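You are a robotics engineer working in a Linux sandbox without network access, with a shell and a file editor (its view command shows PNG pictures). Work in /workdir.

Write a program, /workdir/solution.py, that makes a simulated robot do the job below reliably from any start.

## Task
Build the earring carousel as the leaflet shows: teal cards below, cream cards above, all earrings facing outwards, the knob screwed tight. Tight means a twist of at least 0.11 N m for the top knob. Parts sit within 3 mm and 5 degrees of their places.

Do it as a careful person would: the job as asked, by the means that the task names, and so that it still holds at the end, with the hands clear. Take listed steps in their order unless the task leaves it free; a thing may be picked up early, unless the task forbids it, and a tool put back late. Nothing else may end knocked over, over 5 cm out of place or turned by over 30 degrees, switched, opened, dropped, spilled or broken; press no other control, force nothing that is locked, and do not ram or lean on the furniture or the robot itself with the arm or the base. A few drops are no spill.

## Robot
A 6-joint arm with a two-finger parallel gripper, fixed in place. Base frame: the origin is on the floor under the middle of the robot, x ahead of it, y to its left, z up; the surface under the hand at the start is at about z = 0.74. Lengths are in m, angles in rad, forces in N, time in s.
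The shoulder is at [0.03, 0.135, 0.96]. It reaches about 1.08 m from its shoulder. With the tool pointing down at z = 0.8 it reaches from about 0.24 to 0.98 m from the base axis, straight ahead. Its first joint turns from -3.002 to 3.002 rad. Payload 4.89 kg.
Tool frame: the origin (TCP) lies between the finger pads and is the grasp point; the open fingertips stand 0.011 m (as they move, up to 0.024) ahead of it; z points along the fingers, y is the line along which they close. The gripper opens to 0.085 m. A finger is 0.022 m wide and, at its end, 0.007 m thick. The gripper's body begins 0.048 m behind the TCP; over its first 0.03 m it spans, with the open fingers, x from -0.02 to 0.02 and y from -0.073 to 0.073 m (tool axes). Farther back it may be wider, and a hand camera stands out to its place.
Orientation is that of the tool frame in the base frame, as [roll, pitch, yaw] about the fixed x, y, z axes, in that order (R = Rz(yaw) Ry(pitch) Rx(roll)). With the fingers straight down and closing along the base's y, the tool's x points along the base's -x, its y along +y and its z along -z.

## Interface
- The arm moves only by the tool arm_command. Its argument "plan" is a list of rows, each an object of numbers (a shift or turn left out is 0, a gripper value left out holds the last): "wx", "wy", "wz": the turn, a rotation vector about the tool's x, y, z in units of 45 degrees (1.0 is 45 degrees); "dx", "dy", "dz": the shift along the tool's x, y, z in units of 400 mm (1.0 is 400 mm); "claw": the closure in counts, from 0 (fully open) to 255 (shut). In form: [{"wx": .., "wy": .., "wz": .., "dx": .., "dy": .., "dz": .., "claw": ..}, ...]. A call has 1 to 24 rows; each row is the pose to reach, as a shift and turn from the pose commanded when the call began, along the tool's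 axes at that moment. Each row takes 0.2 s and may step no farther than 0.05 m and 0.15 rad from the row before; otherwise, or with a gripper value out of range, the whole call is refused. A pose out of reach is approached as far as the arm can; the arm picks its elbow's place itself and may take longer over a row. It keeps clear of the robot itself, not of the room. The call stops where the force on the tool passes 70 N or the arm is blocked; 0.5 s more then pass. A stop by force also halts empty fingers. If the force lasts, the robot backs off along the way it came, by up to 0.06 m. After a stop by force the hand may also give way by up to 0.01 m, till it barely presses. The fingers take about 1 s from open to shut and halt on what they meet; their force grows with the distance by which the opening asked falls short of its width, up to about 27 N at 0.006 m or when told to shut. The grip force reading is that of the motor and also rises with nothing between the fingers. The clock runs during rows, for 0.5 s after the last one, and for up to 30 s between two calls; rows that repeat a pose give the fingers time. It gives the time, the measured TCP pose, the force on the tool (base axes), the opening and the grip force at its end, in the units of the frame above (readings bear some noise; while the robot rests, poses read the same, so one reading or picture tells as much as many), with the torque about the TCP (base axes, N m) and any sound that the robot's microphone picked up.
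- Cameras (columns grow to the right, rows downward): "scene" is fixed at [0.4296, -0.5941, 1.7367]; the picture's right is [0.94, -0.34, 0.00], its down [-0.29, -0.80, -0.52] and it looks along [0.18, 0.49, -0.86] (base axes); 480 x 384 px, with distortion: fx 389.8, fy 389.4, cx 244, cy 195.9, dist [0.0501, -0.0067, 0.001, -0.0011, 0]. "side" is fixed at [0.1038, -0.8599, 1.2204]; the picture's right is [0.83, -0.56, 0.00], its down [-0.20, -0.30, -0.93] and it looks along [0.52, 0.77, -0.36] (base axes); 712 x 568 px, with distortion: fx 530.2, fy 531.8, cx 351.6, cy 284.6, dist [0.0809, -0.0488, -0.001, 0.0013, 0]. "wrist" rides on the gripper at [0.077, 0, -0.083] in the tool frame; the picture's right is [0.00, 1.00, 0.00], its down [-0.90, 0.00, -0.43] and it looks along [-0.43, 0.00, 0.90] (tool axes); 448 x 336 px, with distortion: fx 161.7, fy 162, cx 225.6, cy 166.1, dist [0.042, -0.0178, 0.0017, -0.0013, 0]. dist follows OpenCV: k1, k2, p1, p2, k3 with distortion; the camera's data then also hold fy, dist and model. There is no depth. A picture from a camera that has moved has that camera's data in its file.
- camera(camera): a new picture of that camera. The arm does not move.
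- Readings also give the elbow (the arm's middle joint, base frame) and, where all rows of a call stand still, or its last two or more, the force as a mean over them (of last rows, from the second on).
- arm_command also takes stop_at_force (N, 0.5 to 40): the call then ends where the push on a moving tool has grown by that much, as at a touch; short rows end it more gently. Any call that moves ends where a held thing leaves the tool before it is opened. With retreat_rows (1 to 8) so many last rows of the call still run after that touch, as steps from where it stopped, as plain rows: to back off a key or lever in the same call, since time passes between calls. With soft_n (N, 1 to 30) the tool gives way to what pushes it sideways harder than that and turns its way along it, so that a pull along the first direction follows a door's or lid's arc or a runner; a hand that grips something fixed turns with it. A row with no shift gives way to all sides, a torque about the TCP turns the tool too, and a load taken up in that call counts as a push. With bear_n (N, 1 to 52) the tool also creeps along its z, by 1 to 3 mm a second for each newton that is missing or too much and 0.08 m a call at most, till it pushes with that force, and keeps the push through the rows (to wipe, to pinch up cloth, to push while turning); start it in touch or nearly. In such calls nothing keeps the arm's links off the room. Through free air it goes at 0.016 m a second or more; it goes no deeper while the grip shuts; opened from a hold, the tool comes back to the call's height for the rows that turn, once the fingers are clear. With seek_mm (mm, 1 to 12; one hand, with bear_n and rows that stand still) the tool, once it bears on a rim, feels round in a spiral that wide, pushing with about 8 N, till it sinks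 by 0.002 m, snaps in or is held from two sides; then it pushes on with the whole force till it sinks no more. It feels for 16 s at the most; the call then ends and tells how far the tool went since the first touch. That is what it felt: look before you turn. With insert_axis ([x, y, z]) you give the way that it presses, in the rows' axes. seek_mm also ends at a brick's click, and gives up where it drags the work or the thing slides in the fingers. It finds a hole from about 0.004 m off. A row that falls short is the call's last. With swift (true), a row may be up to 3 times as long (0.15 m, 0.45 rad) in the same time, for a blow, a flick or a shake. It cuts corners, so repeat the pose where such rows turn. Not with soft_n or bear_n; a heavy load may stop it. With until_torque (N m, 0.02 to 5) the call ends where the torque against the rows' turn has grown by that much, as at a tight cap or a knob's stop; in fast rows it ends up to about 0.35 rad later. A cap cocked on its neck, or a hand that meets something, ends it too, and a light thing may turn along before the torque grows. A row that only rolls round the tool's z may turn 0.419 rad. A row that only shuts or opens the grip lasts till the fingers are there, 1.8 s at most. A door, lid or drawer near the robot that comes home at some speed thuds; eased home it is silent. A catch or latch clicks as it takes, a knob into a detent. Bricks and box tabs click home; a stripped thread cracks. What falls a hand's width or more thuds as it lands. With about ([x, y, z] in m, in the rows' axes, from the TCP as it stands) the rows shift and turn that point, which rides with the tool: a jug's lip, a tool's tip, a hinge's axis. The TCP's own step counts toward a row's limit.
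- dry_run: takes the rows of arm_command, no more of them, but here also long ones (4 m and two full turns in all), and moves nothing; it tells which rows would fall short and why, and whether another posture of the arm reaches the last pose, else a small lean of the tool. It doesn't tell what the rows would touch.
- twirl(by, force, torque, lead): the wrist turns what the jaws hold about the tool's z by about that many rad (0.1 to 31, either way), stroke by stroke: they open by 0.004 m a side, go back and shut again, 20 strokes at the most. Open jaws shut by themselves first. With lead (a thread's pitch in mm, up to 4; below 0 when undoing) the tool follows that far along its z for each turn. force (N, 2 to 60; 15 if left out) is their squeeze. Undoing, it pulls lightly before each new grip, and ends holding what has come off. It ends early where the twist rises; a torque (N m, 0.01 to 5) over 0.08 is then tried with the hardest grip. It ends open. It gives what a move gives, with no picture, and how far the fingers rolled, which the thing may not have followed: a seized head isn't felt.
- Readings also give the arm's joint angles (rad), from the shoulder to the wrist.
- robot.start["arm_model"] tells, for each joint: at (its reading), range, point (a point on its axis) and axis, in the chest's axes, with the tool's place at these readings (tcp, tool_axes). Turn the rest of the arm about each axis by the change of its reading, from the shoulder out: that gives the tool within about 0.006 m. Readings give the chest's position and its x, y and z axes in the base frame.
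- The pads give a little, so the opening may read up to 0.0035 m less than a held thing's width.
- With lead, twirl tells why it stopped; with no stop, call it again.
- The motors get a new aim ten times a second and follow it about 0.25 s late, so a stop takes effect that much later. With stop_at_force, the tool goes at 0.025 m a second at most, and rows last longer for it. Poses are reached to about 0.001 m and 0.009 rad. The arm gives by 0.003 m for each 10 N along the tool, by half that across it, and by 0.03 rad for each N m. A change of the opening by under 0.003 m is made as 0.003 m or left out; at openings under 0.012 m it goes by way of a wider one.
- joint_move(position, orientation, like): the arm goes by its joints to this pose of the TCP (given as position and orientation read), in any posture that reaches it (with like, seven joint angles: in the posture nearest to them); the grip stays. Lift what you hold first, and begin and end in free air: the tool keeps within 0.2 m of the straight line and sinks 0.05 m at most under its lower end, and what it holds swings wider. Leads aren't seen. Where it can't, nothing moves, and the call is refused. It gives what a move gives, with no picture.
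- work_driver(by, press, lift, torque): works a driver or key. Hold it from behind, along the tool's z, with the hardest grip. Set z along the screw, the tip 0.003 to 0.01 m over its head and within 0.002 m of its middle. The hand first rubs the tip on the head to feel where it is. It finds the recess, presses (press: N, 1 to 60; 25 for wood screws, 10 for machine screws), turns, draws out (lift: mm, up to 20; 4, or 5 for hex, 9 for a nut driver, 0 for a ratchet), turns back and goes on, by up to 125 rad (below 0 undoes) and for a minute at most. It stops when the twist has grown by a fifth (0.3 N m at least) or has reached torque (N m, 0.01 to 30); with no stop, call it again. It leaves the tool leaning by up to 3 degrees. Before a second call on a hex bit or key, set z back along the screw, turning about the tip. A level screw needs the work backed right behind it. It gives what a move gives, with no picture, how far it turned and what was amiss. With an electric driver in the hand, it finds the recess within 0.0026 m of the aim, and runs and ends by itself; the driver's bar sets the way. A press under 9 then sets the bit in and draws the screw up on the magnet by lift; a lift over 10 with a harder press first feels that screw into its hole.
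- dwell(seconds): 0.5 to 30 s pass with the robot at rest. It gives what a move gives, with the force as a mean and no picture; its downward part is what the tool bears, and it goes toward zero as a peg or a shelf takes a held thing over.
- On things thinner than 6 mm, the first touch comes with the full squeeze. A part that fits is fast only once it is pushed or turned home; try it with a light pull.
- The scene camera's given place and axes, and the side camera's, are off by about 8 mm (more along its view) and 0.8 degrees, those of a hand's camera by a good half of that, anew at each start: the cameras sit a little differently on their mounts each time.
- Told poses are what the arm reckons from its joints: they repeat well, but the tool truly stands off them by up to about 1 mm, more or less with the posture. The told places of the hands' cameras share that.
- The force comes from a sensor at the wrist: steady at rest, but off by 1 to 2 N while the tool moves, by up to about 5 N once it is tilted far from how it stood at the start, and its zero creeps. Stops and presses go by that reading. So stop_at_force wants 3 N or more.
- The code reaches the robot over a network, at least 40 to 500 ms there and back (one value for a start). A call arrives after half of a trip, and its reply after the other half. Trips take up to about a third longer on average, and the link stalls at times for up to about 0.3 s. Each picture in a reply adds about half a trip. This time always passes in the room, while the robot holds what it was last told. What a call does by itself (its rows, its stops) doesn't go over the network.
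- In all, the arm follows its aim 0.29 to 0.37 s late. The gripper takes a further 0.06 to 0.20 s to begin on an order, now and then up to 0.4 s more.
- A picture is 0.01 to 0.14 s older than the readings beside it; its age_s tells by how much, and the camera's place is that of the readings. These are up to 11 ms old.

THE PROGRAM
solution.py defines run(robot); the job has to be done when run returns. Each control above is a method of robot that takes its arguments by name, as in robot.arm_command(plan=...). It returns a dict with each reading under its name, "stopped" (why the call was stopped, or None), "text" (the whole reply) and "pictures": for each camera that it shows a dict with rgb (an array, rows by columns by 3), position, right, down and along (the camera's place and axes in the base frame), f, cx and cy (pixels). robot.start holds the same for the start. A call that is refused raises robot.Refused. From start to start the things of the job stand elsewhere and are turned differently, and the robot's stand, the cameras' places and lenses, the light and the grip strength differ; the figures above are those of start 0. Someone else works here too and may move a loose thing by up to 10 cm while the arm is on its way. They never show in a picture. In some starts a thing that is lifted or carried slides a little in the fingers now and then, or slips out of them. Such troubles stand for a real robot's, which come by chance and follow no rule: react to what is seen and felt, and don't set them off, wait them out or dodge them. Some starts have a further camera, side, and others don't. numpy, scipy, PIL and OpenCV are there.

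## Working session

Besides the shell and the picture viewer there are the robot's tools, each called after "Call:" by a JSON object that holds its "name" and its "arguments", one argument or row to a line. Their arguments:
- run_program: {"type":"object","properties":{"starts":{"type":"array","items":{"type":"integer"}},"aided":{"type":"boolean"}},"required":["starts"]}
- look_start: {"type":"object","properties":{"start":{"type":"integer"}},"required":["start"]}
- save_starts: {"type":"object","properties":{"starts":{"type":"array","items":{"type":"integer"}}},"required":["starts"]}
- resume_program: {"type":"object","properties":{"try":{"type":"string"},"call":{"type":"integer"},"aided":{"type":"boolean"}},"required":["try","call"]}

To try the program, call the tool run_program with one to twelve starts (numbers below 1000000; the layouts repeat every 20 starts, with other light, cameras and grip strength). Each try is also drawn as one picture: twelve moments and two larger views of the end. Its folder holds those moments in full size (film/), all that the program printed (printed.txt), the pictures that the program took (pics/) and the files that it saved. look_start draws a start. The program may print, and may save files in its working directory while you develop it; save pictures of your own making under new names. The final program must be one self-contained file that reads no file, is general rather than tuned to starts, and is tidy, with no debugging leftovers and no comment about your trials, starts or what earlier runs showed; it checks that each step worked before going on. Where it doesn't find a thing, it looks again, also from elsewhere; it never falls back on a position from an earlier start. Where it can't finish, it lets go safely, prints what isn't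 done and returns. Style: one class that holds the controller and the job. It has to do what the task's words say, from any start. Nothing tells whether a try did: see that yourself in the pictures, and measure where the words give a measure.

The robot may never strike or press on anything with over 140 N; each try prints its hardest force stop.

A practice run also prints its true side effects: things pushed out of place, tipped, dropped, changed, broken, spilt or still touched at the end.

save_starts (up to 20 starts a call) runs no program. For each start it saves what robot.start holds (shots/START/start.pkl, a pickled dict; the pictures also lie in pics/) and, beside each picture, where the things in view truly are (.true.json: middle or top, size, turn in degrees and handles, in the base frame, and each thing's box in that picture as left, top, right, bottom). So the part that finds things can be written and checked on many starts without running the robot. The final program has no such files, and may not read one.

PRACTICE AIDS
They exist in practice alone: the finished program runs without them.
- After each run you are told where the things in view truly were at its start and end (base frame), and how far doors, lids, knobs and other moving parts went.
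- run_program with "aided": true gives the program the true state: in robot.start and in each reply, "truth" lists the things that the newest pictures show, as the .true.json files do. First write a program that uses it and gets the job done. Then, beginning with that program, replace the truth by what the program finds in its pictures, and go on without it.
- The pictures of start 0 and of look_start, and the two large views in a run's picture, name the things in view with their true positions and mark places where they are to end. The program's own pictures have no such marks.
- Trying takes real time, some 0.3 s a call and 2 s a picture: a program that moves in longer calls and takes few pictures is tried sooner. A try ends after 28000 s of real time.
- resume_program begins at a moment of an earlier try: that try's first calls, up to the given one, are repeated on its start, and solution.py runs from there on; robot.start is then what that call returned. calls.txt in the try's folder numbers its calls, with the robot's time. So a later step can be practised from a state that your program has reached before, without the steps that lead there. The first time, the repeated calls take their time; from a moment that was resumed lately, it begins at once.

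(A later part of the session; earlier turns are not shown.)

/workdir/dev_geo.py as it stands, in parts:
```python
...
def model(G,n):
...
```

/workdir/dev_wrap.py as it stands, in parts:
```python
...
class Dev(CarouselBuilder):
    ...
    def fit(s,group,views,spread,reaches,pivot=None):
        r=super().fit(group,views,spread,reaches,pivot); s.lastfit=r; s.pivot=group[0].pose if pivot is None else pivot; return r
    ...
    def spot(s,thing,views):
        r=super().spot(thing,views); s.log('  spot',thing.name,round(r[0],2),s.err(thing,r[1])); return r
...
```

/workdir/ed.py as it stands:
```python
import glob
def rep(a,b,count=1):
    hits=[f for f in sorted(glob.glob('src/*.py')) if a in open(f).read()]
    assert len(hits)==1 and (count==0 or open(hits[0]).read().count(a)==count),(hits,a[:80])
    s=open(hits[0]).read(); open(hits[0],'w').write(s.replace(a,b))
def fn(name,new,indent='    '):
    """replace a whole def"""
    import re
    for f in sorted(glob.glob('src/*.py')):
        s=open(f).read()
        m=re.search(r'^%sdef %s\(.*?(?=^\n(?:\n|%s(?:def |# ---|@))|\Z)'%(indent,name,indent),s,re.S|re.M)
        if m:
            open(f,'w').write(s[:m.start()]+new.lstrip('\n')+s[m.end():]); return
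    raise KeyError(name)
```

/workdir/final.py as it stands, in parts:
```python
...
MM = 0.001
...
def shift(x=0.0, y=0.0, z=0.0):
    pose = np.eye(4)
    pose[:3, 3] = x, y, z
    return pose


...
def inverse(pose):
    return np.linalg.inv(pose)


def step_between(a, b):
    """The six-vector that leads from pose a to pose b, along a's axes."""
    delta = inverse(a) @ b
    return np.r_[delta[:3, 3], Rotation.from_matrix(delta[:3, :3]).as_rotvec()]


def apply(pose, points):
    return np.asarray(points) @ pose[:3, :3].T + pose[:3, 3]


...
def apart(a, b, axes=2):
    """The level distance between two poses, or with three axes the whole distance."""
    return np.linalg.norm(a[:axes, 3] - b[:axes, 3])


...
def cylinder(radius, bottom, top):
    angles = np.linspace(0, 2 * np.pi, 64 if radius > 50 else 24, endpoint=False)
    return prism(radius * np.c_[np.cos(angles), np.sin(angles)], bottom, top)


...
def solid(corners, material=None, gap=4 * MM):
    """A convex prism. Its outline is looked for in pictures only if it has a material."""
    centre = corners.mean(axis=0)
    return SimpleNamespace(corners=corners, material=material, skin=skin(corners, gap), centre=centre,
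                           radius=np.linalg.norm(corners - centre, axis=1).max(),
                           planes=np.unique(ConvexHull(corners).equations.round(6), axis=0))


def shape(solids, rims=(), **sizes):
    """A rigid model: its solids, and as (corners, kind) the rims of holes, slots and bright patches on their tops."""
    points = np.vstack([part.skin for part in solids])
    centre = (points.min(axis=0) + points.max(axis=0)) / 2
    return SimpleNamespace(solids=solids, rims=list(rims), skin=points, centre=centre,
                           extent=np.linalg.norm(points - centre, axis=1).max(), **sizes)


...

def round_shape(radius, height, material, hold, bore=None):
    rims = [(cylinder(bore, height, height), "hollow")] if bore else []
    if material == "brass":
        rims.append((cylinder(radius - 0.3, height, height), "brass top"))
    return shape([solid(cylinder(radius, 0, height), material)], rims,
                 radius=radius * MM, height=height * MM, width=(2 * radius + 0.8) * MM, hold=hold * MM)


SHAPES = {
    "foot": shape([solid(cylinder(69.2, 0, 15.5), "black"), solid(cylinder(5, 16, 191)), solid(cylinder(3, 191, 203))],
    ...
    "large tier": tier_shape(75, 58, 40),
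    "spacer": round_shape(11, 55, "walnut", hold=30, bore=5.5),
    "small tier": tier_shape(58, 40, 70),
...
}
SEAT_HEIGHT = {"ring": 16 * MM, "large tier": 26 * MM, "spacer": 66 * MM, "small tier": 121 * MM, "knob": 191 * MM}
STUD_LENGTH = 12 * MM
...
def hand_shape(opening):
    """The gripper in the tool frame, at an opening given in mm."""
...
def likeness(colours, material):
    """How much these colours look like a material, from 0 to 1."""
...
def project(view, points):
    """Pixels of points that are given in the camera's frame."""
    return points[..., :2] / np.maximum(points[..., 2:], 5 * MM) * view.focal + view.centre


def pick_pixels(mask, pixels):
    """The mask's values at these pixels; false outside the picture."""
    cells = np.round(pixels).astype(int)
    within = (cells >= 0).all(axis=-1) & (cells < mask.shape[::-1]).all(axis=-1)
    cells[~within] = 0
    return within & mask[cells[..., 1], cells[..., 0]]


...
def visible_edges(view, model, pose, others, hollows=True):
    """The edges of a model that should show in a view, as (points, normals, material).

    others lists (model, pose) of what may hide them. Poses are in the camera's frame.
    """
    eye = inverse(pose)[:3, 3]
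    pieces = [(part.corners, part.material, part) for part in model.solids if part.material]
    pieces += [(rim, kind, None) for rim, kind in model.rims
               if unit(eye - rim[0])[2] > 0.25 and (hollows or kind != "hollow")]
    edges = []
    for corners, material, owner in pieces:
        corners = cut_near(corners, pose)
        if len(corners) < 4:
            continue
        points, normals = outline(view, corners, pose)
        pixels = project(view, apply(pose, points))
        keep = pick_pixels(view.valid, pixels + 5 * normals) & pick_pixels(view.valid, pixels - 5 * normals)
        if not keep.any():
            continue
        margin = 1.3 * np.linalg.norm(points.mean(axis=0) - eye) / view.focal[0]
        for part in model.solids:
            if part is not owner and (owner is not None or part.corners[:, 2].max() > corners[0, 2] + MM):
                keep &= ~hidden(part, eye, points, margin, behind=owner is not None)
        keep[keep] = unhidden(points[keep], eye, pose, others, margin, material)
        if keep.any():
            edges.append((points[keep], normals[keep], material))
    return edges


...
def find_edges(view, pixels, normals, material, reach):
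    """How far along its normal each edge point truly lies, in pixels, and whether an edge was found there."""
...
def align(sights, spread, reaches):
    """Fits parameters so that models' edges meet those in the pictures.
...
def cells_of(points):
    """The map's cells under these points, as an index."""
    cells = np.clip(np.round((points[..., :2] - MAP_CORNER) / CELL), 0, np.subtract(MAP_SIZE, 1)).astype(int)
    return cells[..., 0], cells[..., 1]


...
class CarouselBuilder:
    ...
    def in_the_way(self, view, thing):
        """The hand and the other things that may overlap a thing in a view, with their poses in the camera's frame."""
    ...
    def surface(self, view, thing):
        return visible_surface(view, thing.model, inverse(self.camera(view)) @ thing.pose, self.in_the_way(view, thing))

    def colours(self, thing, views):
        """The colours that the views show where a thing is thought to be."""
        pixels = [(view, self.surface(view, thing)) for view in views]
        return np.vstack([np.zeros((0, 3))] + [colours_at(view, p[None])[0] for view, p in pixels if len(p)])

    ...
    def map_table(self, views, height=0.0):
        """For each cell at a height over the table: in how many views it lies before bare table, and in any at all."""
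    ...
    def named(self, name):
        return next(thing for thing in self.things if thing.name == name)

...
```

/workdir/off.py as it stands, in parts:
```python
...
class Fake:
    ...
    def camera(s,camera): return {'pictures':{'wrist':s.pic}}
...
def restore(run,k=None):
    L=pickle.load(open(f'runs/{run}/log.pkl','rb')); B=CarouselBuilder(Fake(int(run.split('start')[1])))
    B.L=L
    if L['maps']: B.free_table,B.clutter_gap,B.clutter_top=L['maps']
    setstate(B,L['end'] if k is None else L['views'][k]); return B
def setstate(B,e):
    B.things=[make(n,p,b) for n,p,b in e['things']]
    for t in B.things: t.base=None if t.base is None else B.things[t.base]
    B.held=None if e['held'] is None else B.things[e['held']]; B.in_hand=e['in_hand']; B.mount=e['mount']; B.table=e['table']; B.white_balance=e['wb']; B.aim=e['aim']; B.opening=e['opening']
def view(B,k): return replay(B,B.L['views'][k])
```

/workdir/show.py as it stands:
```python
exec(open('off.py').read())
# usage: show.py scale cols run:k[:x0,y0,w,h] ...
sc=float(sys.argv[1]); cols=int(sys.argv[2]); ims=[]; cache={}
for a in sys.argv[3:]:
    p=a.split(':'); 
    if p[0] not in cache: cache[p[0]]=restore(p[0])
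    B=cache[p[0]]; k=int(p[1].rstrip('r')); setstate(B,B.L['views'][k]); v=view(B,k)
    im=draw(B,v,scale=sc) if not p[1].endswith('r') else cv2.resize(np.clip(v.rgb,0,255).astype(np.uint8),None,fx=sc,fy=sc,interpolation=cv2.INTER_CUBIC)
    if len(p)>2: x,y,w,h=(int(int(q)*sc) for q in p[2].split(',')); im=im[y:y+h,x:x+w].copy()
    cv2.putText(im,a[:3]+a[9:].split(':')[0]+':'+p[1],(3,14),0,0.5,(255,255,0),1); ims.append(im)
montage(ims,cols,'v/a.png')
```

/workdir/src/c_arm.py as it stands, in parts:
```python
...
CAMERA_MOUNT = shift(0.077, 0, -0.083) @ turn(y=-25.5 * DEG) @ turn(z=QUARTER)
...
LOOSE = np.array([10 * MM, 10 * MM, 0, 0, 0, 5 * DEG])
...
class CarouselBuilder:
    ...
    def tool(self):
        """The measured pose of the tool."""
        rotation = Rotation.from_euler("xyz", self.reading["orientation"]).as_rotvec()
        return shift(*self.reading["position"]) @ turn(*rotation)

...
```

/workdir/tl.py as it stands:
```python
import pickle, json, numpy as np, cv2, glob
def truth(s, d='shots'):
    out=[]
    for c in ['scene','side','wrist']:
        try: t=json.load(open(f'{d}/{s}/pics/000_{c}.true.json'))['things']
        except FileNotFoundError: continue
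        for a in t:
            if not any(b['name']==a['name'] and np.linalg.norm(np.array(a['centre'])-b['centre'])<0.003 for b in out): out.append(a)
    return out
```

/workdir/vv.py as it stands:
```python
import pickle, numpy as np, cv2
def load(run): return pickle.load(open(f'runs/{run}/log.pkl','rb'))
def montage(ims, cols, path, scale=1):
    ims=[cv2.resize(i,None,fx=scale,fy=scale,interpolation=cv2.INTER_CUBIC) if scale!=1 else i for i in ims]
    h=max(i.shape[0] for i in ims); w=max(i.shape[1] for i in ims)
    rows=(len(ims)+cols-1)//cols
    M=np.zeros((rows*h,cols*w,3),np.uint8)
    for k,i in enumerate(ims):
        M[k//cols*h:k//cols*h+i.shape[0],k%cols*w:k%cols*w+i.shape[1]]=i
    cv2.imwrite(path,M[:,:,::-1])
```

```bash
cd /workdir && python3 show.py 2 3 013_start1:45:120,60,210,180 013_start1:47:120,60,210,180 013_start2:15:120,60,210,180 013_start3:78:120,30,210,180 013_start6:39:120,30,210,180 013_start3:106:120,30,210,180; grep -n "knob" runs/013_start4/log.txt | cut -c1-150 | sed -n '3,30p'; grep -A30 "PICK knob" runs/013_start4/log.txt | grep -v knob | cut -c1-150 | head -20
```

```text
27:[26 79s]     knob err [-1.4 -1.1  0.5] yaw 0.0 tilt 0
135:[189 410s] PICK knob tilt 15 gyaw -67.5 roll 0.3 span 0.76 gaps [20. 20. 20. 20. 20. 20.]
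136:[191 415s]   measure knob v [57] True 41/52 move [ 0.6 -0.2  0.   0.   0.   0.8] err [-0.9 -1.3  0.5] yaw 0.0 tilt 0
137:[193 417s]   measure knob v [57, 58] True 100/111 move [ 0.3 -0.1 -0.5  0.   0.  -3.1] err [-0.6 -1.4 -0. ] yaw 0.0 tilt 0
138:[198 424s]   hold CHANGED 27 knob v 59 58/63 move [ 0.2  0.1  0.9  0.  -0.3  0.3] err [-0.5 -1.6  0.5] yaw 0.0 tilt 0
140:[202 437s]   hold kept 54 knob v 60 54/65 move [ 0.3  0.1 -0.6 -0.  -4.4 -0.7] err [ 0.4 -1.1  0.6] yaw 0.0 tilt 0
143:[205 445s] PICK knob tilt 0 gyaw -67.5 roll 1.7 span 0.38 gaps [20. 20. 20. 20. 20. 20.]
144:[207 447s]   measure knob v [61] True 39/50 move [ 0.1 -0.6  0.   0.   0.   0. ] err [ 0.1 -0.6  0.5] yaw 0.0 tilt 0
145:[209 449s]   measure knob v [61, 62] True 91/106 move [ 0.4 -0.1 -0.6  0.   0.  -0.1] err [ 0.4 -0.7 -0.1] yaw 0.0 tilt 0
146:[214 456s]   hold kept 61 knob v 63 69/82 move [ 0.   0.1 -0.8  0.  -3.9 -0.9] err [ 0.4 -0.9 -0. ] yaw 0.0 tilt 0
149:[217 464s]   hold kept 48 knob v 64 53/77 move [ 0.1  0.3 10.1  0.  -3.  -1.8] err [-0.3 -1.6 -0.2] yaw 0.0 tilt 0
152:[222 472s]   hold CHANGED 45 knob v 65 53/76 move [ 0.1  0.3 10.1 -0.  -3.2 -1.3] err [ 0.4 -1.4 -0.6] yaw 0.0 tilt 0
154:[223 472s]    SLIDE knob world [ 0.6 -0.5 -0.1] tilt 0.0 -> 3.0 at [0.59, -0.165, 0.957] after 20.4 w 0.0255
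156:[227 480s]   hold kept 54 knob v 66 52/78 move [ 0.4  0.1 10.9  0.  -1.6 -0.8] err [ 0.2 -0.8 -1.3] yaw 0.0 tilt 3
159:[232 488s]   hold kept 55 knob v 67 12/77 move [ 0.4 -0.  10.7 -0.  -1.   1.3] err [-0.3 -1.5 -0.3] yaw 0.0 tilt 3
162:[237 496s]   hold kept 55 knob v 68 53/78 move [ 0.4  0.1 11.  -0.  -1.7 -0.9] err [-0.4 -1.2 -0.5] yaw 0.0 tilt 3
165:[242 504s]   hold kept 54 knob v 69 51/83 move [ 0.4  0.1 11.   0.  -1.8 -0.7] err [ 0.5 -1.4 -0.8] yaw 0.0 tilt 3
168:[247 513s]   hold kept 57 knob v 70 56/79 move [ 0.4  0.  10.9  0.  -2.  -0.7] err [ 0.5 -1.4 -0.6] yaw 0.0 tilt 3
171:[249 515s]    SLIDE knob world [ 0.4  0.2 -0.6] tilt 3.0 -> 0.0 at [0.591, -0.166, 0.947] after 63.5 w 0.0255
174:[250 517s]    TEXT clock: 583.8 position: [0.5904, -0.1672, 0.9643] orientation: [-3.098, 0.023, -0.089] ft_force: [-0.1, -0.1, -0.3] mean force: 
176:[253 588s]   seated knob 42/56 move [-0.  -0.1  2.1  0.   0.  -0. ] err [-1.9 -0.2 -4.5] yaw 0.0 tilt 0
[198 424s]   picked w 0.0255 err [-0.5 -1.6  0.5] yaw 0.0 tilt 0
[202 437s]    STOP [4] row 15: the force on the tool changed by  [0.4191, 0.3429, 0.7698] [0.6, 1.0, 0.3] 0.0255 
[203 442s]   let go at -0.3 F [0.6, 1.0, 0.3]
[214 456s]   picked w 0.0255 err [ 0.4 -0.9 -0. ] yaw 0.0 tilt 0
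[214 456s]   ENTER roll 0.6 gaps [13.4 20.  20.  20.  20.  20. ] held err [ 0.4 -0.9 -0. ] yaw 0.0 tilt 0
[217 464s]   measure foot v [64] True 199/223 move [ 0.1 -0.3  0.   0.   0.   0. ] err [-1.4 -0.8  0. ] yaw 0.0 tilt 0
[218 467s]    STOP [4] row 6: the force on the tool changed by a [0.5901, -0.167, 0.9695] [1.1, -1.2, -0.8] 0.0255 
[222 472s]   measure foot v [65] True 196/222 move [0.2 0.3 0.  0.  0.  0. ] err [-1.2 -0.5  0. ] yaw 0.0 tilt 0
[223 474s]    STOP [4] row 7: the force on the tool changed by a [0.591, -0.1676, 0.9702] [0.9, -0.8, 0.4] 0.0255 
[227 480s]   measure foot v [66] True 190/216 move [-0.1  0.1  0.   0.   0.  -0.2] err [-1.3 -0.4  0. ] yaw 0.0 tilt 0
[228 482s]    STOP [4] row 6: the force on the tool changed by a [0.591, -0.1659, 0.9716] [-0.4, 0.3, 0.1] 0.0255 
[232 488s]   measure foot v [67] True 194/218 move [-0.1 -0.3  0.   0.   0.   0. ] err [-1.4 -0.7  0. ] yaw 0.0 tilt 0
[233 490s]    STOP [4] row 6: the force on the tool changed by a [0.5895, -0.1666, 0.9715] [0.6, 0.7, -0.5] 0.0255 
[237 496s]   measure foot v [68] True 196/217 move [-0. -0.  0.  0.  0.  0.] err [-1.4 -0.7  0. ] yaw 0.0 tilt 0
[238 499s]    STOP [4] row 6: the force on the tool changed by a [0.5888, -0.1673, 0.9718] [0.0, 0.0, 0.3] 0.0255 
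[242 504s]   measure foot v [69] True 195/218 move [-0.  0.  0.  0.  0.  0.] err [-1.5 -0.7  0. ] yaw 0.0 tilt 0
[243 507s]    STOP [4] row 6: the force on the tool changed by a [0.5903, -0.1689, 0.9702] [1.4, 0.5, 1.0] 0.0255 
[247 513s]   measure foot v [70] True 193/216 move [0.1 0.1 0.  0.  0.  0.1] err [-1.4 -0.6  0. ] yaw 0.0 tilt 0
[248 515s]    STOP [4] row 7: the force on the tool changed by a [0.5911, -0.1681, 0.9666] [0.8, 0.6, 0.6] 0.0255 
[249 517s]   entered [ 0.9 -0.9] h 6.2 F [0.8, 0.6, 0.6]
```

View /workdir/v/a.png

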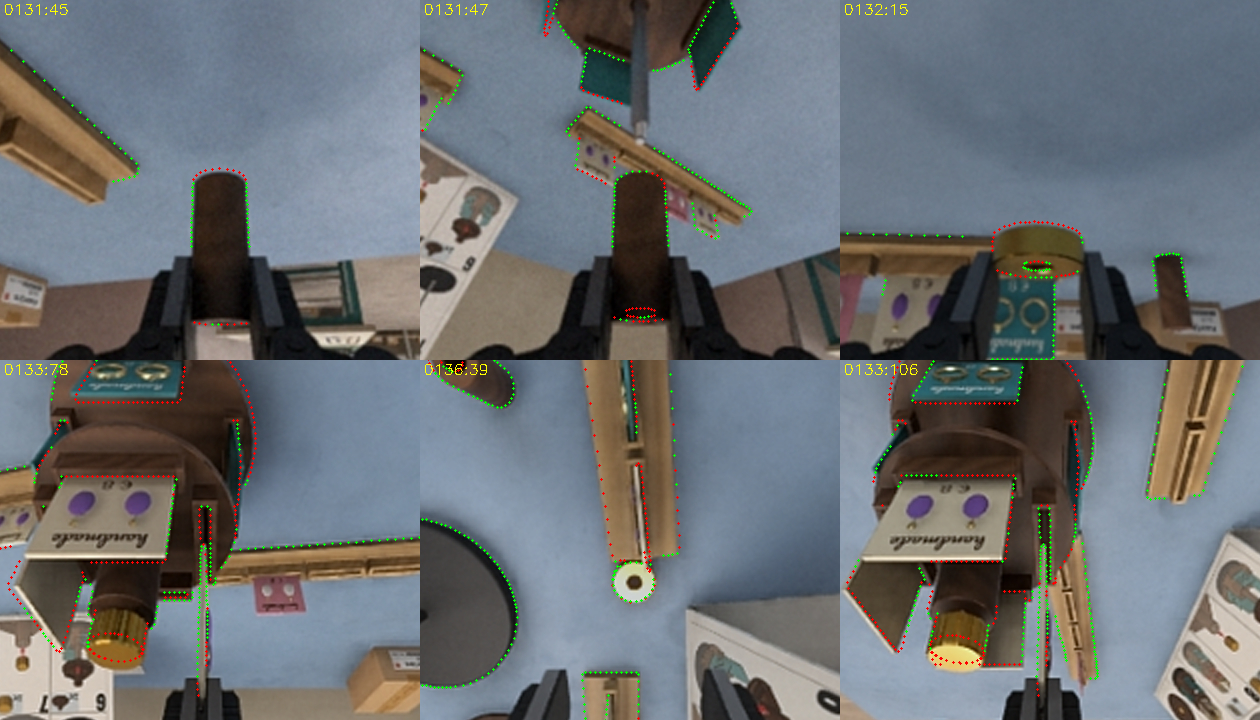

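```bash
cd /workdir && cat > t4.py <<'EOF'
exec(open('off.py').read())
ims=[]
for run in '012_start0 013_start1 013_start2 013_start3 013_start4 013_start5 013_start6'.split():
    B=restore(run); V=B.L['views']; vs=[view(B,k) for k,e in enumerate(V) if e['tag'] in('sweep','look_at') and e['width']>0.084 and e['held'] is None][:10]
    H=hand_shape(85)
    sights=[(v,H,lambda x:inverse(B.mount)@shift(*x),[]) for v in vs]
    x,c,n=align(sights,[5*MM]*3,(4,3,2,2)); print(run,x*1e3,c,n,step_between(CAMERA_MOUNT,B.mount)*1e3)
    v=vs[3]; sc=6; im=cv2.resize(np.clip(v.rgb*1.3,0,255).astype(np.uint8),None,fx=sc,fy=sc,interpolation=cv2.INTER_CUBIC); pose=inverse(B.mount)
    for pts,nn,mat in visible_edges(v,H,pose,[]):
        for p in project(v,apply(pose,pts)): cv2.circle(im,tuple(np.round((p+.5)*sc-.5).astype(int).tolist()),1,(255,0,0),-1)
    ims.append(np.hstack([im[180*sc:260*sc,120*sc:185*sc],im[180*sc:260*sc,270*sc:335*sc]]))
montage(ims[:4],2,'v/a.png')
EOF
python3 t4.py; cat > solution.py <<'EOF'
def run(robot):
    r=robot.twirl(by=25,force=15,torque=0.16,lead=1.0); print(r['text'][330:])
    r=robot.twirl(by=3,force=15,torque=0.16,lead=1.0); print(r['text'][330:])
EOF
```

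```text
012_start0 [-0.6   0.68  0.61] 627 820 [ 1.33  3.71  3.48  3.27 -3.23  4.9 ]
013_start1 [-0.22  0.16 -0.  ] 623 840 [ -1.53  -0.76   3.8   -0.59 -11.51   0.54]
013_start2 [-0.11  0.62 -0.11] 642 890 [ 4.33  2.75  8.25  5.97  6.48 -9.83]
013_start3 [ 0.3   0.5  -0.34] 479 700 [  4.32  -3.95 -10.34  -0.93  -2.09  -0.46]
013_start4 [-0.36 -0.03 -0.33] 606 850 [ -9.38  -0.75   6.07 -10.17   7.09  -4.97]
013_start5 [0.36 0.08 0.13] 662 890 [-5.   -0.81  8.42 -6.84 -3.75 -0.79]
013_start6 [-0.47  0.82 -0.79] 595 820 [ 0.62  3.22  2.33 -8.75 -7.21  5.41]
```

View /workdir/v/a.png

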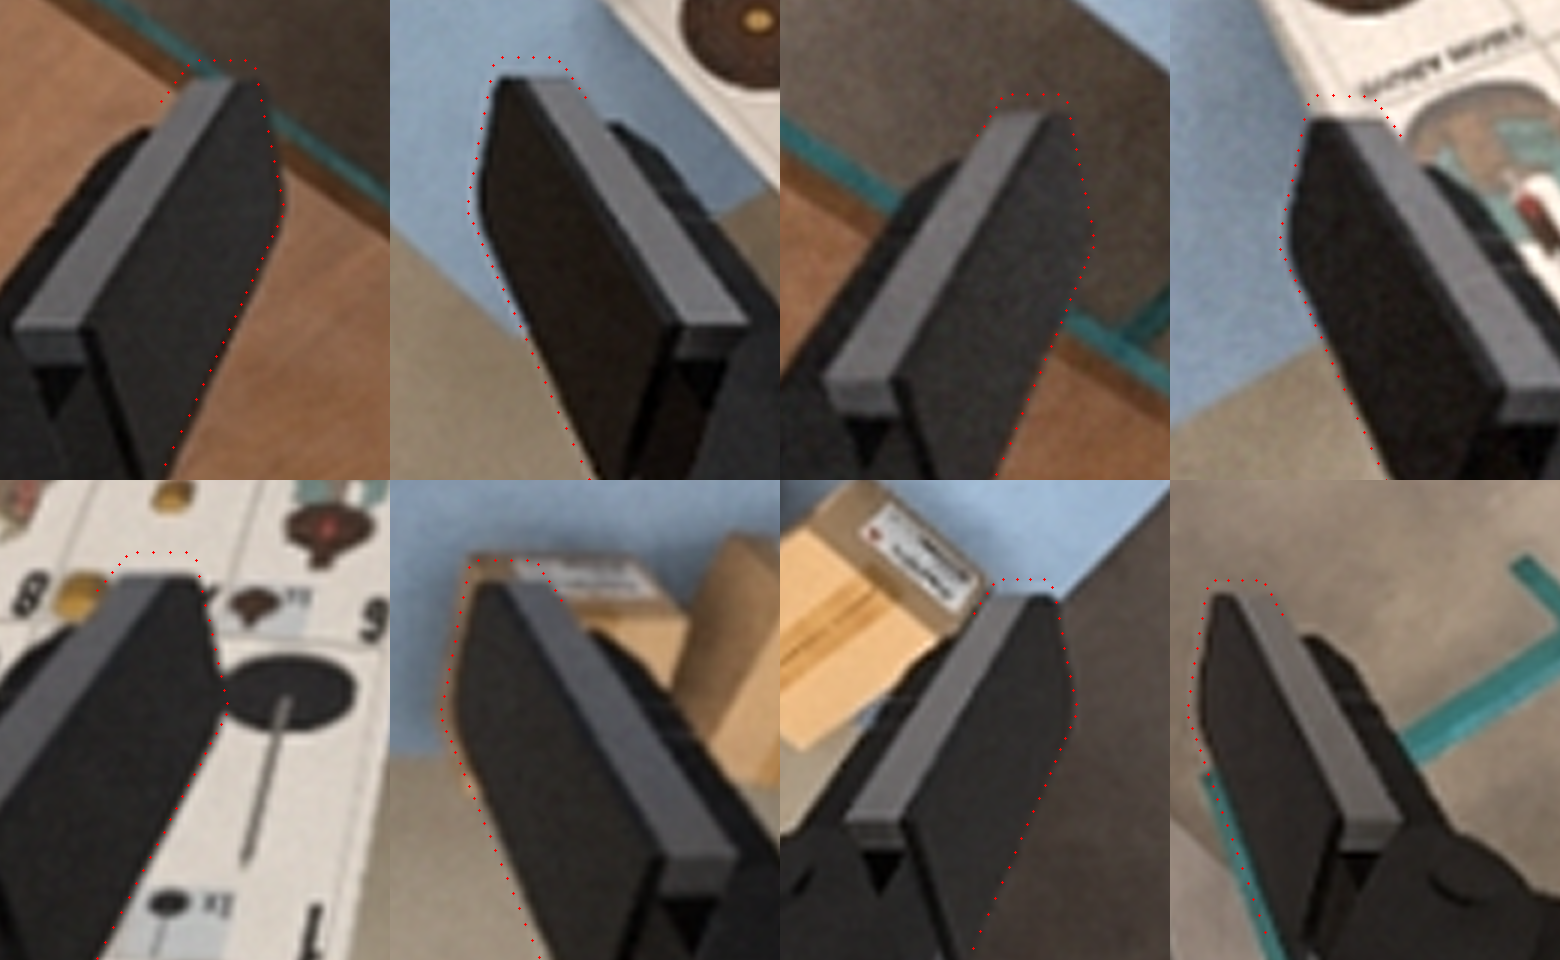

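Call:
{"name": "resume_program", "arguments": {
  "try": "013_start5",
  "call": 194
}}

```text
start 5: the program ran to its end; ended at 514 s after 2 calls; force stops 0; side effects: none; picture: runs/014_start5/film.png
truly, at the start (base frame, m): carousel foot middle [0.632, -0.101, 0.842], turned 21.0 degrees; bearing ring middle [1.007, 0.184, 0.745], turned -172.0 degrees; spacer tube middle [0.677, 0.358, 0.767], turned -74.0 degrees; large tier middle [0.575, 0.157, 0.76], turned -152.0 degrees; earring card middle [0.819, 0.391, 0.782], turned -79.0 degrees; earring card middle [0.857, 0.191, 0.782], turned -79.0 degrees; earring card middle [0.847, -0.141, 0.782], turned -95.0 degrees; earring card middle [0.841, -0.209, 0.782], turned -95.0 degrees; small tier middle [0.635, -0.289, 0.775], turned -122.0 degrees; earring card middle [0.831, 0.325, 0.782], turned -79.0 degrees; earring card middle [0.87, 0.124, 0.782], turned -79.0 degrees; earring card middle [0.853, -0.074, 0.782], turned -95.0 degrees; earring card middle [0.83, -0.345, 0.782], turned -95.0 degrees; top knob middle [0.751, -0.44, 0.749], turned 165.0 degrees; earring card middle [0.844, 0.258, 0.782], turned -79.0 degrees; card rack middle [0.846, 0.258, 0.751], turned -79.0 degrees
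truly, at the end (base frame, m): carousel foot middle [0.632, -0.101, 0.842], turned 21.0 degrees; bearing ring middle [0.632, -0.101, 0.761], turned -157.0 degrees; spacer tube middle [0.632, -0.101, 0.834], turned -79.0 degrees; large tier middle [0.632, -0.101, 0.786], turned -160.0 degrees; earring card middle [0.688, -0.079, 0.806], turned 110.0 degrees; earring card middle [0.574, -0.121, 0.806], turned -70.0 degrees; earring card middle [0.611, -0.044, 0.806], turned -160.0 degrees; earring card middle [0.651, -0.158, 0.806], turned 20.0 degrees; small tier middle [0.632, -0.101, 0.896], turned -70.0 degrees; earring card middle [0.831, 0.325, 0.782], turned -79.0 degrees; earring card middle [0.87, 0.124, 0.782], turned -79.0 degrees; earring card middle [0.852, -0.073, 0.782], turned -95.0 degrees; earring card middle [0.83, -0.345, 0.782], turned -95.0 degrees; top knob middle [0.632, -0.101, 0.944], turned 64.0 degrees; card rack middle [0.843, -0.209, 0.751], turned -95.0 degrees; earring card middle [0.836, -0.277, 0.782], turned -95.0 degrees
, 0.96]
chest axes: [[1.0, 0.0, 0.0], [0.0, 1.0, 0.0], [0.0, 0.0, 1.0]]
fingers rolled: 17.628
strokes: 7
 0.96]
chest axes: [[1.0, 0.0, 0.0], [0.0, 1.0, 0.0], [0.0, 0.0, 1.0]]
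fingers rolled: 3.002
strokes: 3
```

```bash
cd /workdir && cat > solution.py <<'EOF'
def run(robot):
    skip=('clock','position','orientation','ft_force','mean force','width','finger_force','joint angles','elbow','chest','truth','joints allow')
    def show(r):
        print(r['clock'],r['position'],r['ft_force'],r['stopped'],[k for k in r if k not in skip][3:],[l for l in r['text'].split('\n') if not l.startswith(skip)][:6],[(a['name'][:9],a['centre'][2],a['yaw']) for a in r['truth'] if a['name'] in('top knob','small tier','large tier','carousel foot')])
    for k in range(5):
        r=robot.twirl(by=25,force=15,torque=0.16,lead=1.0); show(r)
        if r['stopped']: break
    r=robot.twirl(by=3,force=15,torque=0.16,lead=1.0); show(r)
    r=robot.twirl(by=3,force=15,torque=0.25,lead=1.0); show(r)
EOF
cat > t5.py <<'EOF'
exec(open('off.py').read())
from collections import defaultdict
D=defaultdict(list)
for run in '012_start1 013_start1 013_start2 013_start3 013_start4 013_start5 013_start6'.split():
    B=restore(run); V=B.L['views']; seen=set()
    for k,e in enumerate(V):
        if e['held'] is None or e['things'][e['held']][0] in seen or 'card' in e['things'][e['held']][0]: continue
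        setstate(B,e); v=view(B,k); t=B.held; seen.add(t.name); pose=inverse(B.camera(v))@t.pose
        R=defaultdict(list)
        for pts,n,mat in visible_edges(v,t.model,pose,B.in_the_way(v,t)):
            px=project(v,apply(pose,pts)); m,f=find_edges(v,px,n,mat,4); d=np.linalg.norm(apply(pose,pts),axis=1)/v.focal[0]*1e3
            for p,nn,mm,ff,dd in zip(pts,n,m,f,d):
                lev='bottom' if p[2]<1e-4 else 'top' if p[2]>t.model.height-1e-4 else 'side'
                if ff: R[(mat,lev,'up' if nn[1]<-0.7 else 'down' if nn[1]>0.7 else 'lat')].append(mm*dd)
        for a,b in R.items():
            if len(b)>2: D[(t.name,)+a].append(np.median(b))
for a in sorted(D): print(a,np.round(D[a],1))
EOF
python3 t5.py
```

```text
('knob', 'brass', 'bottom', 'lat') [-0.1 -0.7  0.4]
('knob', 'brass', 'bottom', 'up') [-0.7 -1.2  0.3]
('knob', 'brass', 'top', 'down') [ 0.6  0.5 -1.1]
('knob', 'brass', 'top', 'lat') [ 0.7 -0. ]
('knob', 'brass top', 'top', 'down') [ 0.   0.7 -0.6]
('knob', 'brass top', 'top', 'lat') [ 0.1 -0.2 -0. ]
('knob', 'brass top', 'top', 'up') [ 0.5 -0.6  0.5]
('large tier', 'hollow', 'side', 'down') [-0.3]
('large tier', 'hollow', 'side', 'up') [-0.]
('large tier', 'walnut', 'bottom', 'lat') [-0.2 -0.  -0.7  0.4 -0.3 -0.3]
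('large tier', 'walnut', 'bottom', 'up') [-0.6 -0.  -0.5 -0.2 -0.7 -0.6]
('large tier', 'walnut', 'side', 'down') [-0.3 -0.6 -0.2 -0.5 -0.6 -0.5]
('large tier', 'walnut', 'side', 'lat') [ 0.1 -0.1  0.6  0.6 -0.3  0.2]
('large tier', 'walnut', 'top', 'down') [-0.2 -0.7 -0.1 -0.1 -0.3 -0.1]
('ring', 'brass', 'bottom', 'lat') [-0.7  0.4]
('ring', 'brass', 'bottom', 'up') [-0.8 -0.8 -1.  -0.8 -0.5 -1.2 -1.2]
('ring', 'brass', 'side', 'lat') [-0.4 -1.7 -0.4  0.9 -1.8]
('ring', 'brass', 'top', 'down') [-2.9 -2.6  0.8  0.8 -0.2 -2.6 -0.8]
('ring', 'brass top', 'top', 'down') [0.7]
('ring', 'brass top', 'top', 'up') [-1.]
('ring', 'hollow', 'top', 'down') [-0.3 -0.1]
('ring', 'hollow', 'top', 'up') [-0.6 -0.8]
('small tier', 'hollow', 'side', 'down') [0.1 0.1 0.1 0.1]
('small tier', 'hollow', 'side', 'lat') [-0.1 -0.  -0.3 -0.1]
('small tier', 'hollow', 'side', 'up') [-0.4 -0.2 -0.7 -0.2]
('small tier', 'hollow', 'top', 'down') [1.6 1.3 1.5 1.3]
('small tier', 'hollow', 'top', 'lat') [ 0.1 -0.3 -0.1  1.3]
('small tier', 'hollow', 'top', 'up') [0.5 0.5 0.3 0.8]
('small tier', 'walnut', 'bottom', 'up') [-0.2 -0.4 -0.8 -0.3]
('small tier', 'walnut', 'side', 'lat') [-0.2 -0.1 -0.5 -0.1]
('small tier', 'walnut', 'side', 'up') [-0.5 -0.6 -0.2]
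('small tier', 'walnut', 'top', 'down') [-0.1 -0.3 -0.2 -0.3]
('small tier', 'walnut', 'top', 'lat') [-0.3 -0.3 -0.4 -0.3]
('spacer', 'walnut', 'bottom', 'lat') [-0.9 -1.1 -0.7 -0.5]
('spacer', 'walnut', 'bottom', 'up') [-1.2 -1.4 -0.7 -0.5 -0.8]
('spacer', 'walnut', 'side', 'lat') [-0.3 -0.4 -0.4 -0.4 -0.2]
('spacer', 'walnut', 'top', 'down') [-1.  -1.9 -0.6 -0.4  0.5]
```

Call:
{"name": "resume_program", "arguments": {
  "try": "013_start5",
  "call": 194,
  "aided": true
}}

```text
start 5: the program ran to its end; ended at 613 s after 5 calls; force stops 0; side effects: none; picture: runs/015_start5/film.png
truly, at the start (base frame, m): carousel foot middle [0.632, -0.101, 0.842], turned 21.0 degrees; bearing ring middle [1.007, 0.184, 0.745], turned -172.0 degrees; spacer tube middle [0.677, 0.358, 0.767], turned -74.0 degrees; large tier middle [0.575, 0.157, 0.76], turned -152.0 degrees; earring card middle [0.819, 0.391, 0.782], turned -79.0 degrees; earring card middle [0.857, 0.191, 0.782], turned -79.0 degrees; earring card middle [0.847, -0.141, 0.782], turned -95.0 degrees; earring card middle [0.841, -0.209, 0.782], turned -95.0 degrees; small tier middle [0.635, -0.289, 0.775], turned -122.0 degrees; earring card middle [0.831, 0.325, 0.782], turned -79.0 degrees; earring card middle [0.87, 0.124, 0.782], turned -79.0 degrees; earring card middle [0.853, -0.074, 0.782], turned -95.0 degrees; earring card middle [0.83, -0.345, 0.782], turned -95.0 degrees; top knob middle [0.751, -0.44, 0.749], turned 165.0 degrees; earring card middle [0.844, 0.258, 0.782], turned -79.0 degrees; card rack middle [0.846, 0.258, 0.751], turned -79.0 degrees
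truly, at the end (base frame, m): carousel foot middle [0.632, -0.101, 0.842], turned 21.0 degrees; spacer tube middle [0.632, -0.101, 0.834], turned -79.0 degrees; large tier middle [0.632, -0.101, 0.786], turned -160.0 degrees; earring card middle [0.688, -0.079, 0.806], turned 110.0 degrees; earring card middle [0.574, -0.121, 0.806], turned -70.0 degrees; earring card middle [0.611, -0.044, 0.806], turned -160.0 degrees; earring card middle [0.651, -0.158, 0.806], turned 20.0 degrees; small tier middle [0.632, -0.101, 0.896], turned -70.0 degrees; earring card middle [0.831, 0.325, 0.782], turned -79.0 degrees; earring card middle [0.87, 0.124, 0.782], turned -79.0 degrees; earring card middle [0.852, -0.073, 0.782], turned -95.0 degrees; earring card middle [0.83, -0.345, 0.782], turned -95.0 degrees; top knob middle [0.632, -0.101, 0.941], turned 165.0 degrees; card rack middle [0.843, -0.209, 0.751], turned -95.0 degrees; earring card middle [0.836, -0.277, 0.782], turned -95.0 degrees
486.9 [0.6315, -0.1003, 0.9635] [0.2, -0.2, 0.3] None ['chest position', 'chest axes', 'fingers rolled', 'strokes', 'pictures'] ['ft_torque: [0.05, 0.02, 0.0]', 'fingers rolled: 17.628', 'strokes: 7'] [('carousel ', 0.842, 21.0), ('large tie', 0.786, -160.0), ('small tie', 0.896, -70.0), ('top knob', 0.945, -126.0)]
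551.6 [0.6311, -0.1004, 0.9613] [0.4, 0.0, 0.2] None ['chest position', 'chest axes', 'fingers rolled', 'strokes', 'pictures'] ['ft_torque: [0.0, 0.06, 0.01]', 'fingers rolled: 15.533', 'strokes: 6'] [('carousel ', 0.842, 21.0), ('large tie', 0.786, -160.0), ('small tie', 0.896, -70.0), ('top knob', 0.942, 70.0)]
587.3 [0.6316, -0.1004, 0.961] [0.2, -0.3, 0.3] the twist at the wrist rose to the torque asked for ['chest position', 'chest axes', 'fingers rolled', 'strokes', 'pictures'] ['ft_torque: [0.05, 0.03, 0.02]', 'fingers rolled: 4.433', 'strokes: 4', 'stopped: the twist at the wrist rose to the torque asked for'] [('carousel ', 0.842, 21.0), ('large tie', 0.786, -160.0), ('small tie', 0.896, -70.0), ('top knob', 0.941, 173.0)]
599.8 [0.6318, -0.1006, 0.9611] [0.1, 0.1, 0.4] the twist at the wrist rose to the torque asked for ['chest position', 'chest axes', 'fingers rolled', 'strokes', 'pictures'] ['ft_torque: [0.0, 0.01, 0.0]', 'fingers rolled: 0.0', 'strokes: 2', 'stopped: the twist at the wrist rose to the torque asked for'] [('carousel ', 0.842, 21.0), ('large tie', 0.786, -160.0), ('small tie', 0.896, -70.0), ('top knob', 0.941, 169.0)]
612.9 [0.6318, -0.1007, 0.9612] [0.2, -0.4, 0.3] the twist at the wrist rose to the torque asked for ['chest position', 'chest axes', 'fingers rolled', 'strokes', 'pictures'] ['ft_torque: [0.06, 0.03, 0.01]', 'fingers rolled: 0.017', 'strokes: 2', 'stopped: the twist at the wrist rose to the torque asked for'] [('carousel ', 0.842, 21.0), ('large tie', 0.786, -160.0), ('small tie', 0.896, -70.0), ('top knob', 0.941, 165.0)]
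```

```bash
cd /workdir && cat > e7.py <<'EOF'
from ed import *
fn('round_shape','''
def round_shape(radius, height, material, hold, bore=None):
    """A cylinder. Its ends are bevelled, so its outline is that of a slightly shorter one."""
    rims = [(cylinder(bore, height, height), "hollow")] if bore else []
    if material == "brass":
        rims.append((cylinder(radius - 0.4, height - 0.2, height - 0.2), "brass top"))
    return shape([solid(cylinder(radius, 0.8, height - 0.8), material)], rims,
                 radius=radius * MM, height=height * MM, width=(2 * radius + 0.8) * MM, hold=hold * MM)
''','')
rep('round_shape(11, 55,','round_shape(10.8, 55,')
rep('"knob": 191 * MM}','"knob": 192 * MM}')
rep('''        keep = pick_pixels(view.valid, pixels + 5 * normals) & pick_pixels(view.valid, pixels - 5 * normals)
''','''        keep = pick_pixels(view.valid, pixels + 5 * normals) & pick_pixels(view.valid, pixels - 5 * normals)
        if material == "brass" and any(piece[1] == "brass top" for piece in pieces):
            keep &= points[:, 2] < corners[-1, 2] - MM
''')
EOF
python3 e7.py; cat > t6.py <<'EOF'
exec(open('off.py').read())
run='013_start6'; B=restore(run); V=B.L['views']
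vs=[view(B,k) for k,e in enumerate(V) if e['tag']=='sweep'][:11]
knob=B.named('knob'); B.things=[t for t in B.things if 'card' not in t.name]
ims=[]
for v in vs:
    p=project(v,apply(inverse(B.camera(v)),knob.pose[:3,3]))
    print(p.round(),round(apart(v.tool,knob.pose,3),2),len(B.surface(v,knob)),np.median(B.colours(knob,[v]),axis=0) if len(B.surface(v,knob)) else '',likeness(B.colours(knob,[v]),'brass'),B.fit([knob],[v],LOOSE,(3,2,2))[1:])
    if 20<p[0]<428 and 20<p[1]<316:
        x,y=p.astype(int); im=np.clip(v.rgb,0,255).astype(np.uint8); im2=im.copy(); im2[v.table]//=2
        ims.append(cv2.resize(np.hstack([im[y-20:y+20,x-20:x+20],im2[y-20:y+20,x-20:x+20]]),None,fx=4,fy=4,interpolation=cv2.INTER_CUBIC))
montage(ims,4,'v/a.png')
print(B.spot(knob,vs)[0])
EOF
python3 t6.py
```

```text
[173. -23.] 0.51 0  0.0 (np.int64(0), 0)
[ 71. -81.] 0.63 0  0.0 (np.int64(0), 0)
[ -54. -216.] 0.79 0  0.0 (np.int64(0), 0)
[265. -22.] 0.5 0  0.0 (np.int64(0), 0)
[365. -73.] 0.61 0  0.0 (np.int64(0), 0)
[ 422. -126.] 0.68 0  0.0 (np.int64(0), 0)
[312. -40.] 0.54 0  0.0 (np.int64(0), 0)
[219. -17.] 0.49 0  0.0 (np.int64(0), 0)
[124. -44.] 0.56 0  0.0 (np.int64(0), 0)
[  14. -137.] 0.7 0  0.0 (np.int64(0), 0)
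[-149. -359.] 0.87 0  0.0 (np.int64(0), 0)Traceback (most recent call last):
  File "/workdir/t6.py", line 12, in <module>
    montage(ims,4,'v/a.png')
    ~~~~~~~^^^^^^^^^^^^^^^^^
  File "/workdir/vv.py", line 5, in montage
    h=max(i.shape[0] for i in ims); w=max(i.shape[1] for i in ims)
ValueError: max() iterable argument is empty
```

View /workdir/v/a.png

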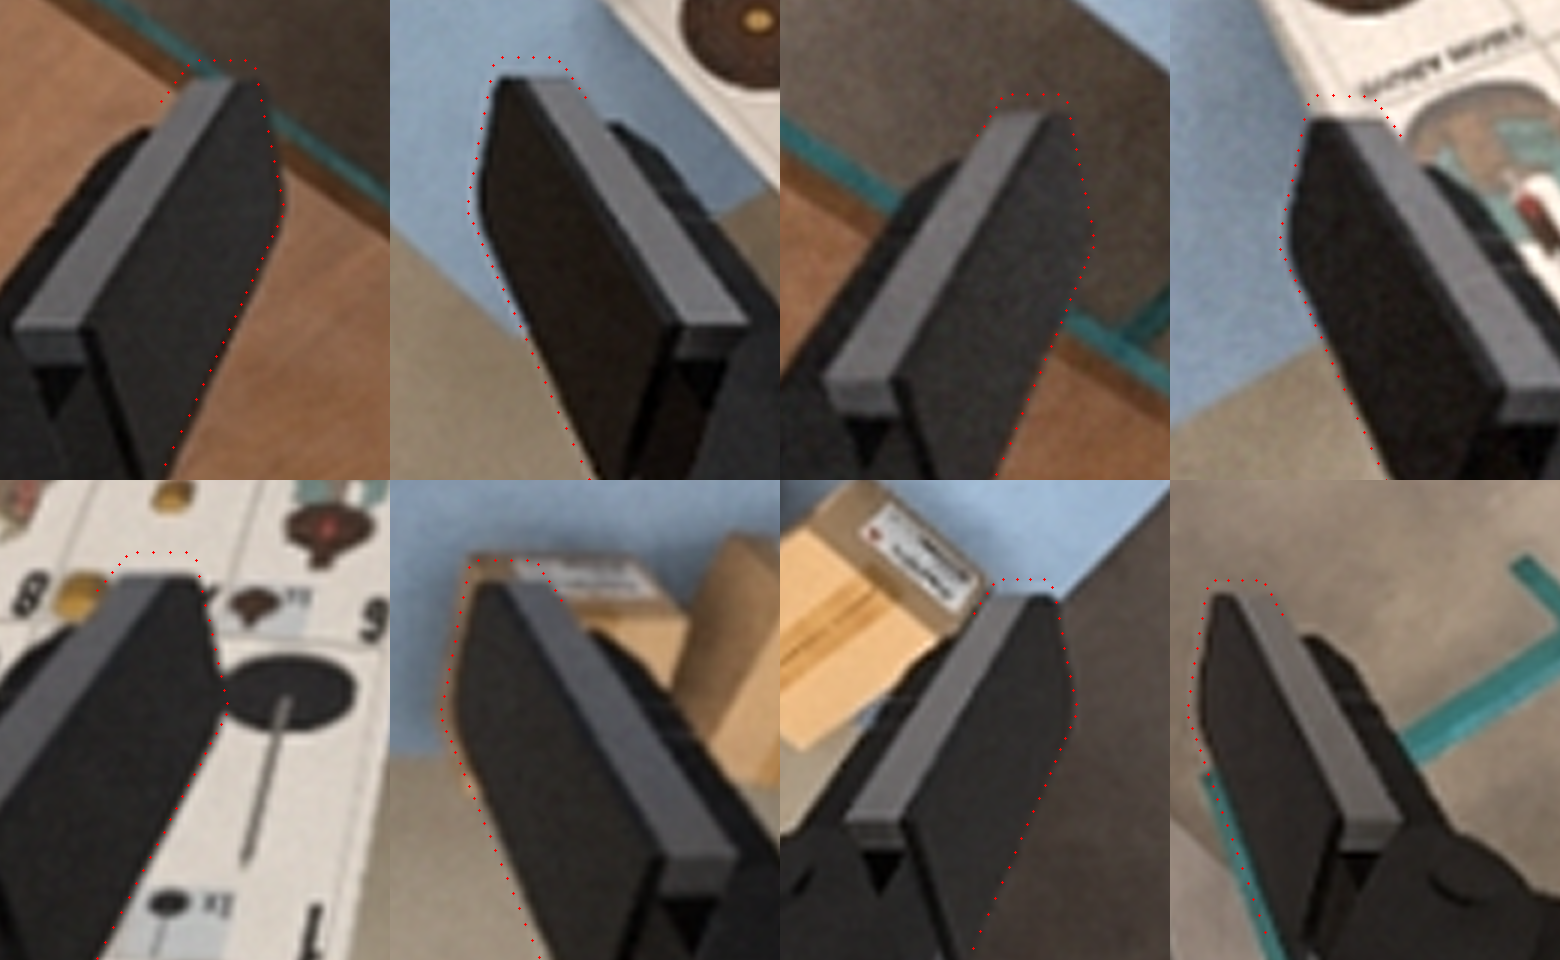

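```bash
cd /workdir && cat > t6.py <<'EOF'
exec(open('off.py').read())
ims=[]
for run in '013_start6 013_start2 013_start5'.split():
    B=restore(run); V=B.L['views']
    ks=[k for k,e in enumerate(V) if e['tag']=='sweep']; ks=[k for i,k in enumerate(ks) if k==i]
    print([(round(np.hypot(*V[k]['tool'][:2,3]),2),round(np.degrees(np.arctan2(V[k]['tool'][1,3],V[k]['tool'][0,3])))) for k in ks])
    vs=[view(B,k) for k in ks]; bare,seen=B.map_table(vs)
    im=np.dstack([np.clip(seen*40,0,255),np.clip(bare*40,0,255),B.free_table*120]).astype(np.uint8).copy()
    for v in vs: cv2.circle(im,tuple(int(c) for c in cells_of(v.tool[:3,3])[::-1]),3,(255,255,255),-1)
    ims.append(im[::-1,::-1])
montage(ims,3,'v/a.png')
EOF
python3 t6.py | sed 's/np.float64//g'
```

```text
[((0.8), -22), ((0.8), 0), ((0.8), 22), ((0.8), -44), ((0.8), -66), ((0.8), -77), ((0.8), -55), ((0.8), -33), ((0.8), -11), ((0.8), 11), ((0.8), 33)]
[((0.8), -44), ((0.46), -36), ((0.8), -22), ((0.8), 0), ((0.46), 0), ((0.8), 22), ((0.46), 36), ((0.8), -66)]
[((0.8), 0), ((0.46), 0), ((0.8), -22), ((0.8), -44), ((0.46), -36), ((0.8), 22), ((0.8), 44), ((0.46), 36)]
```

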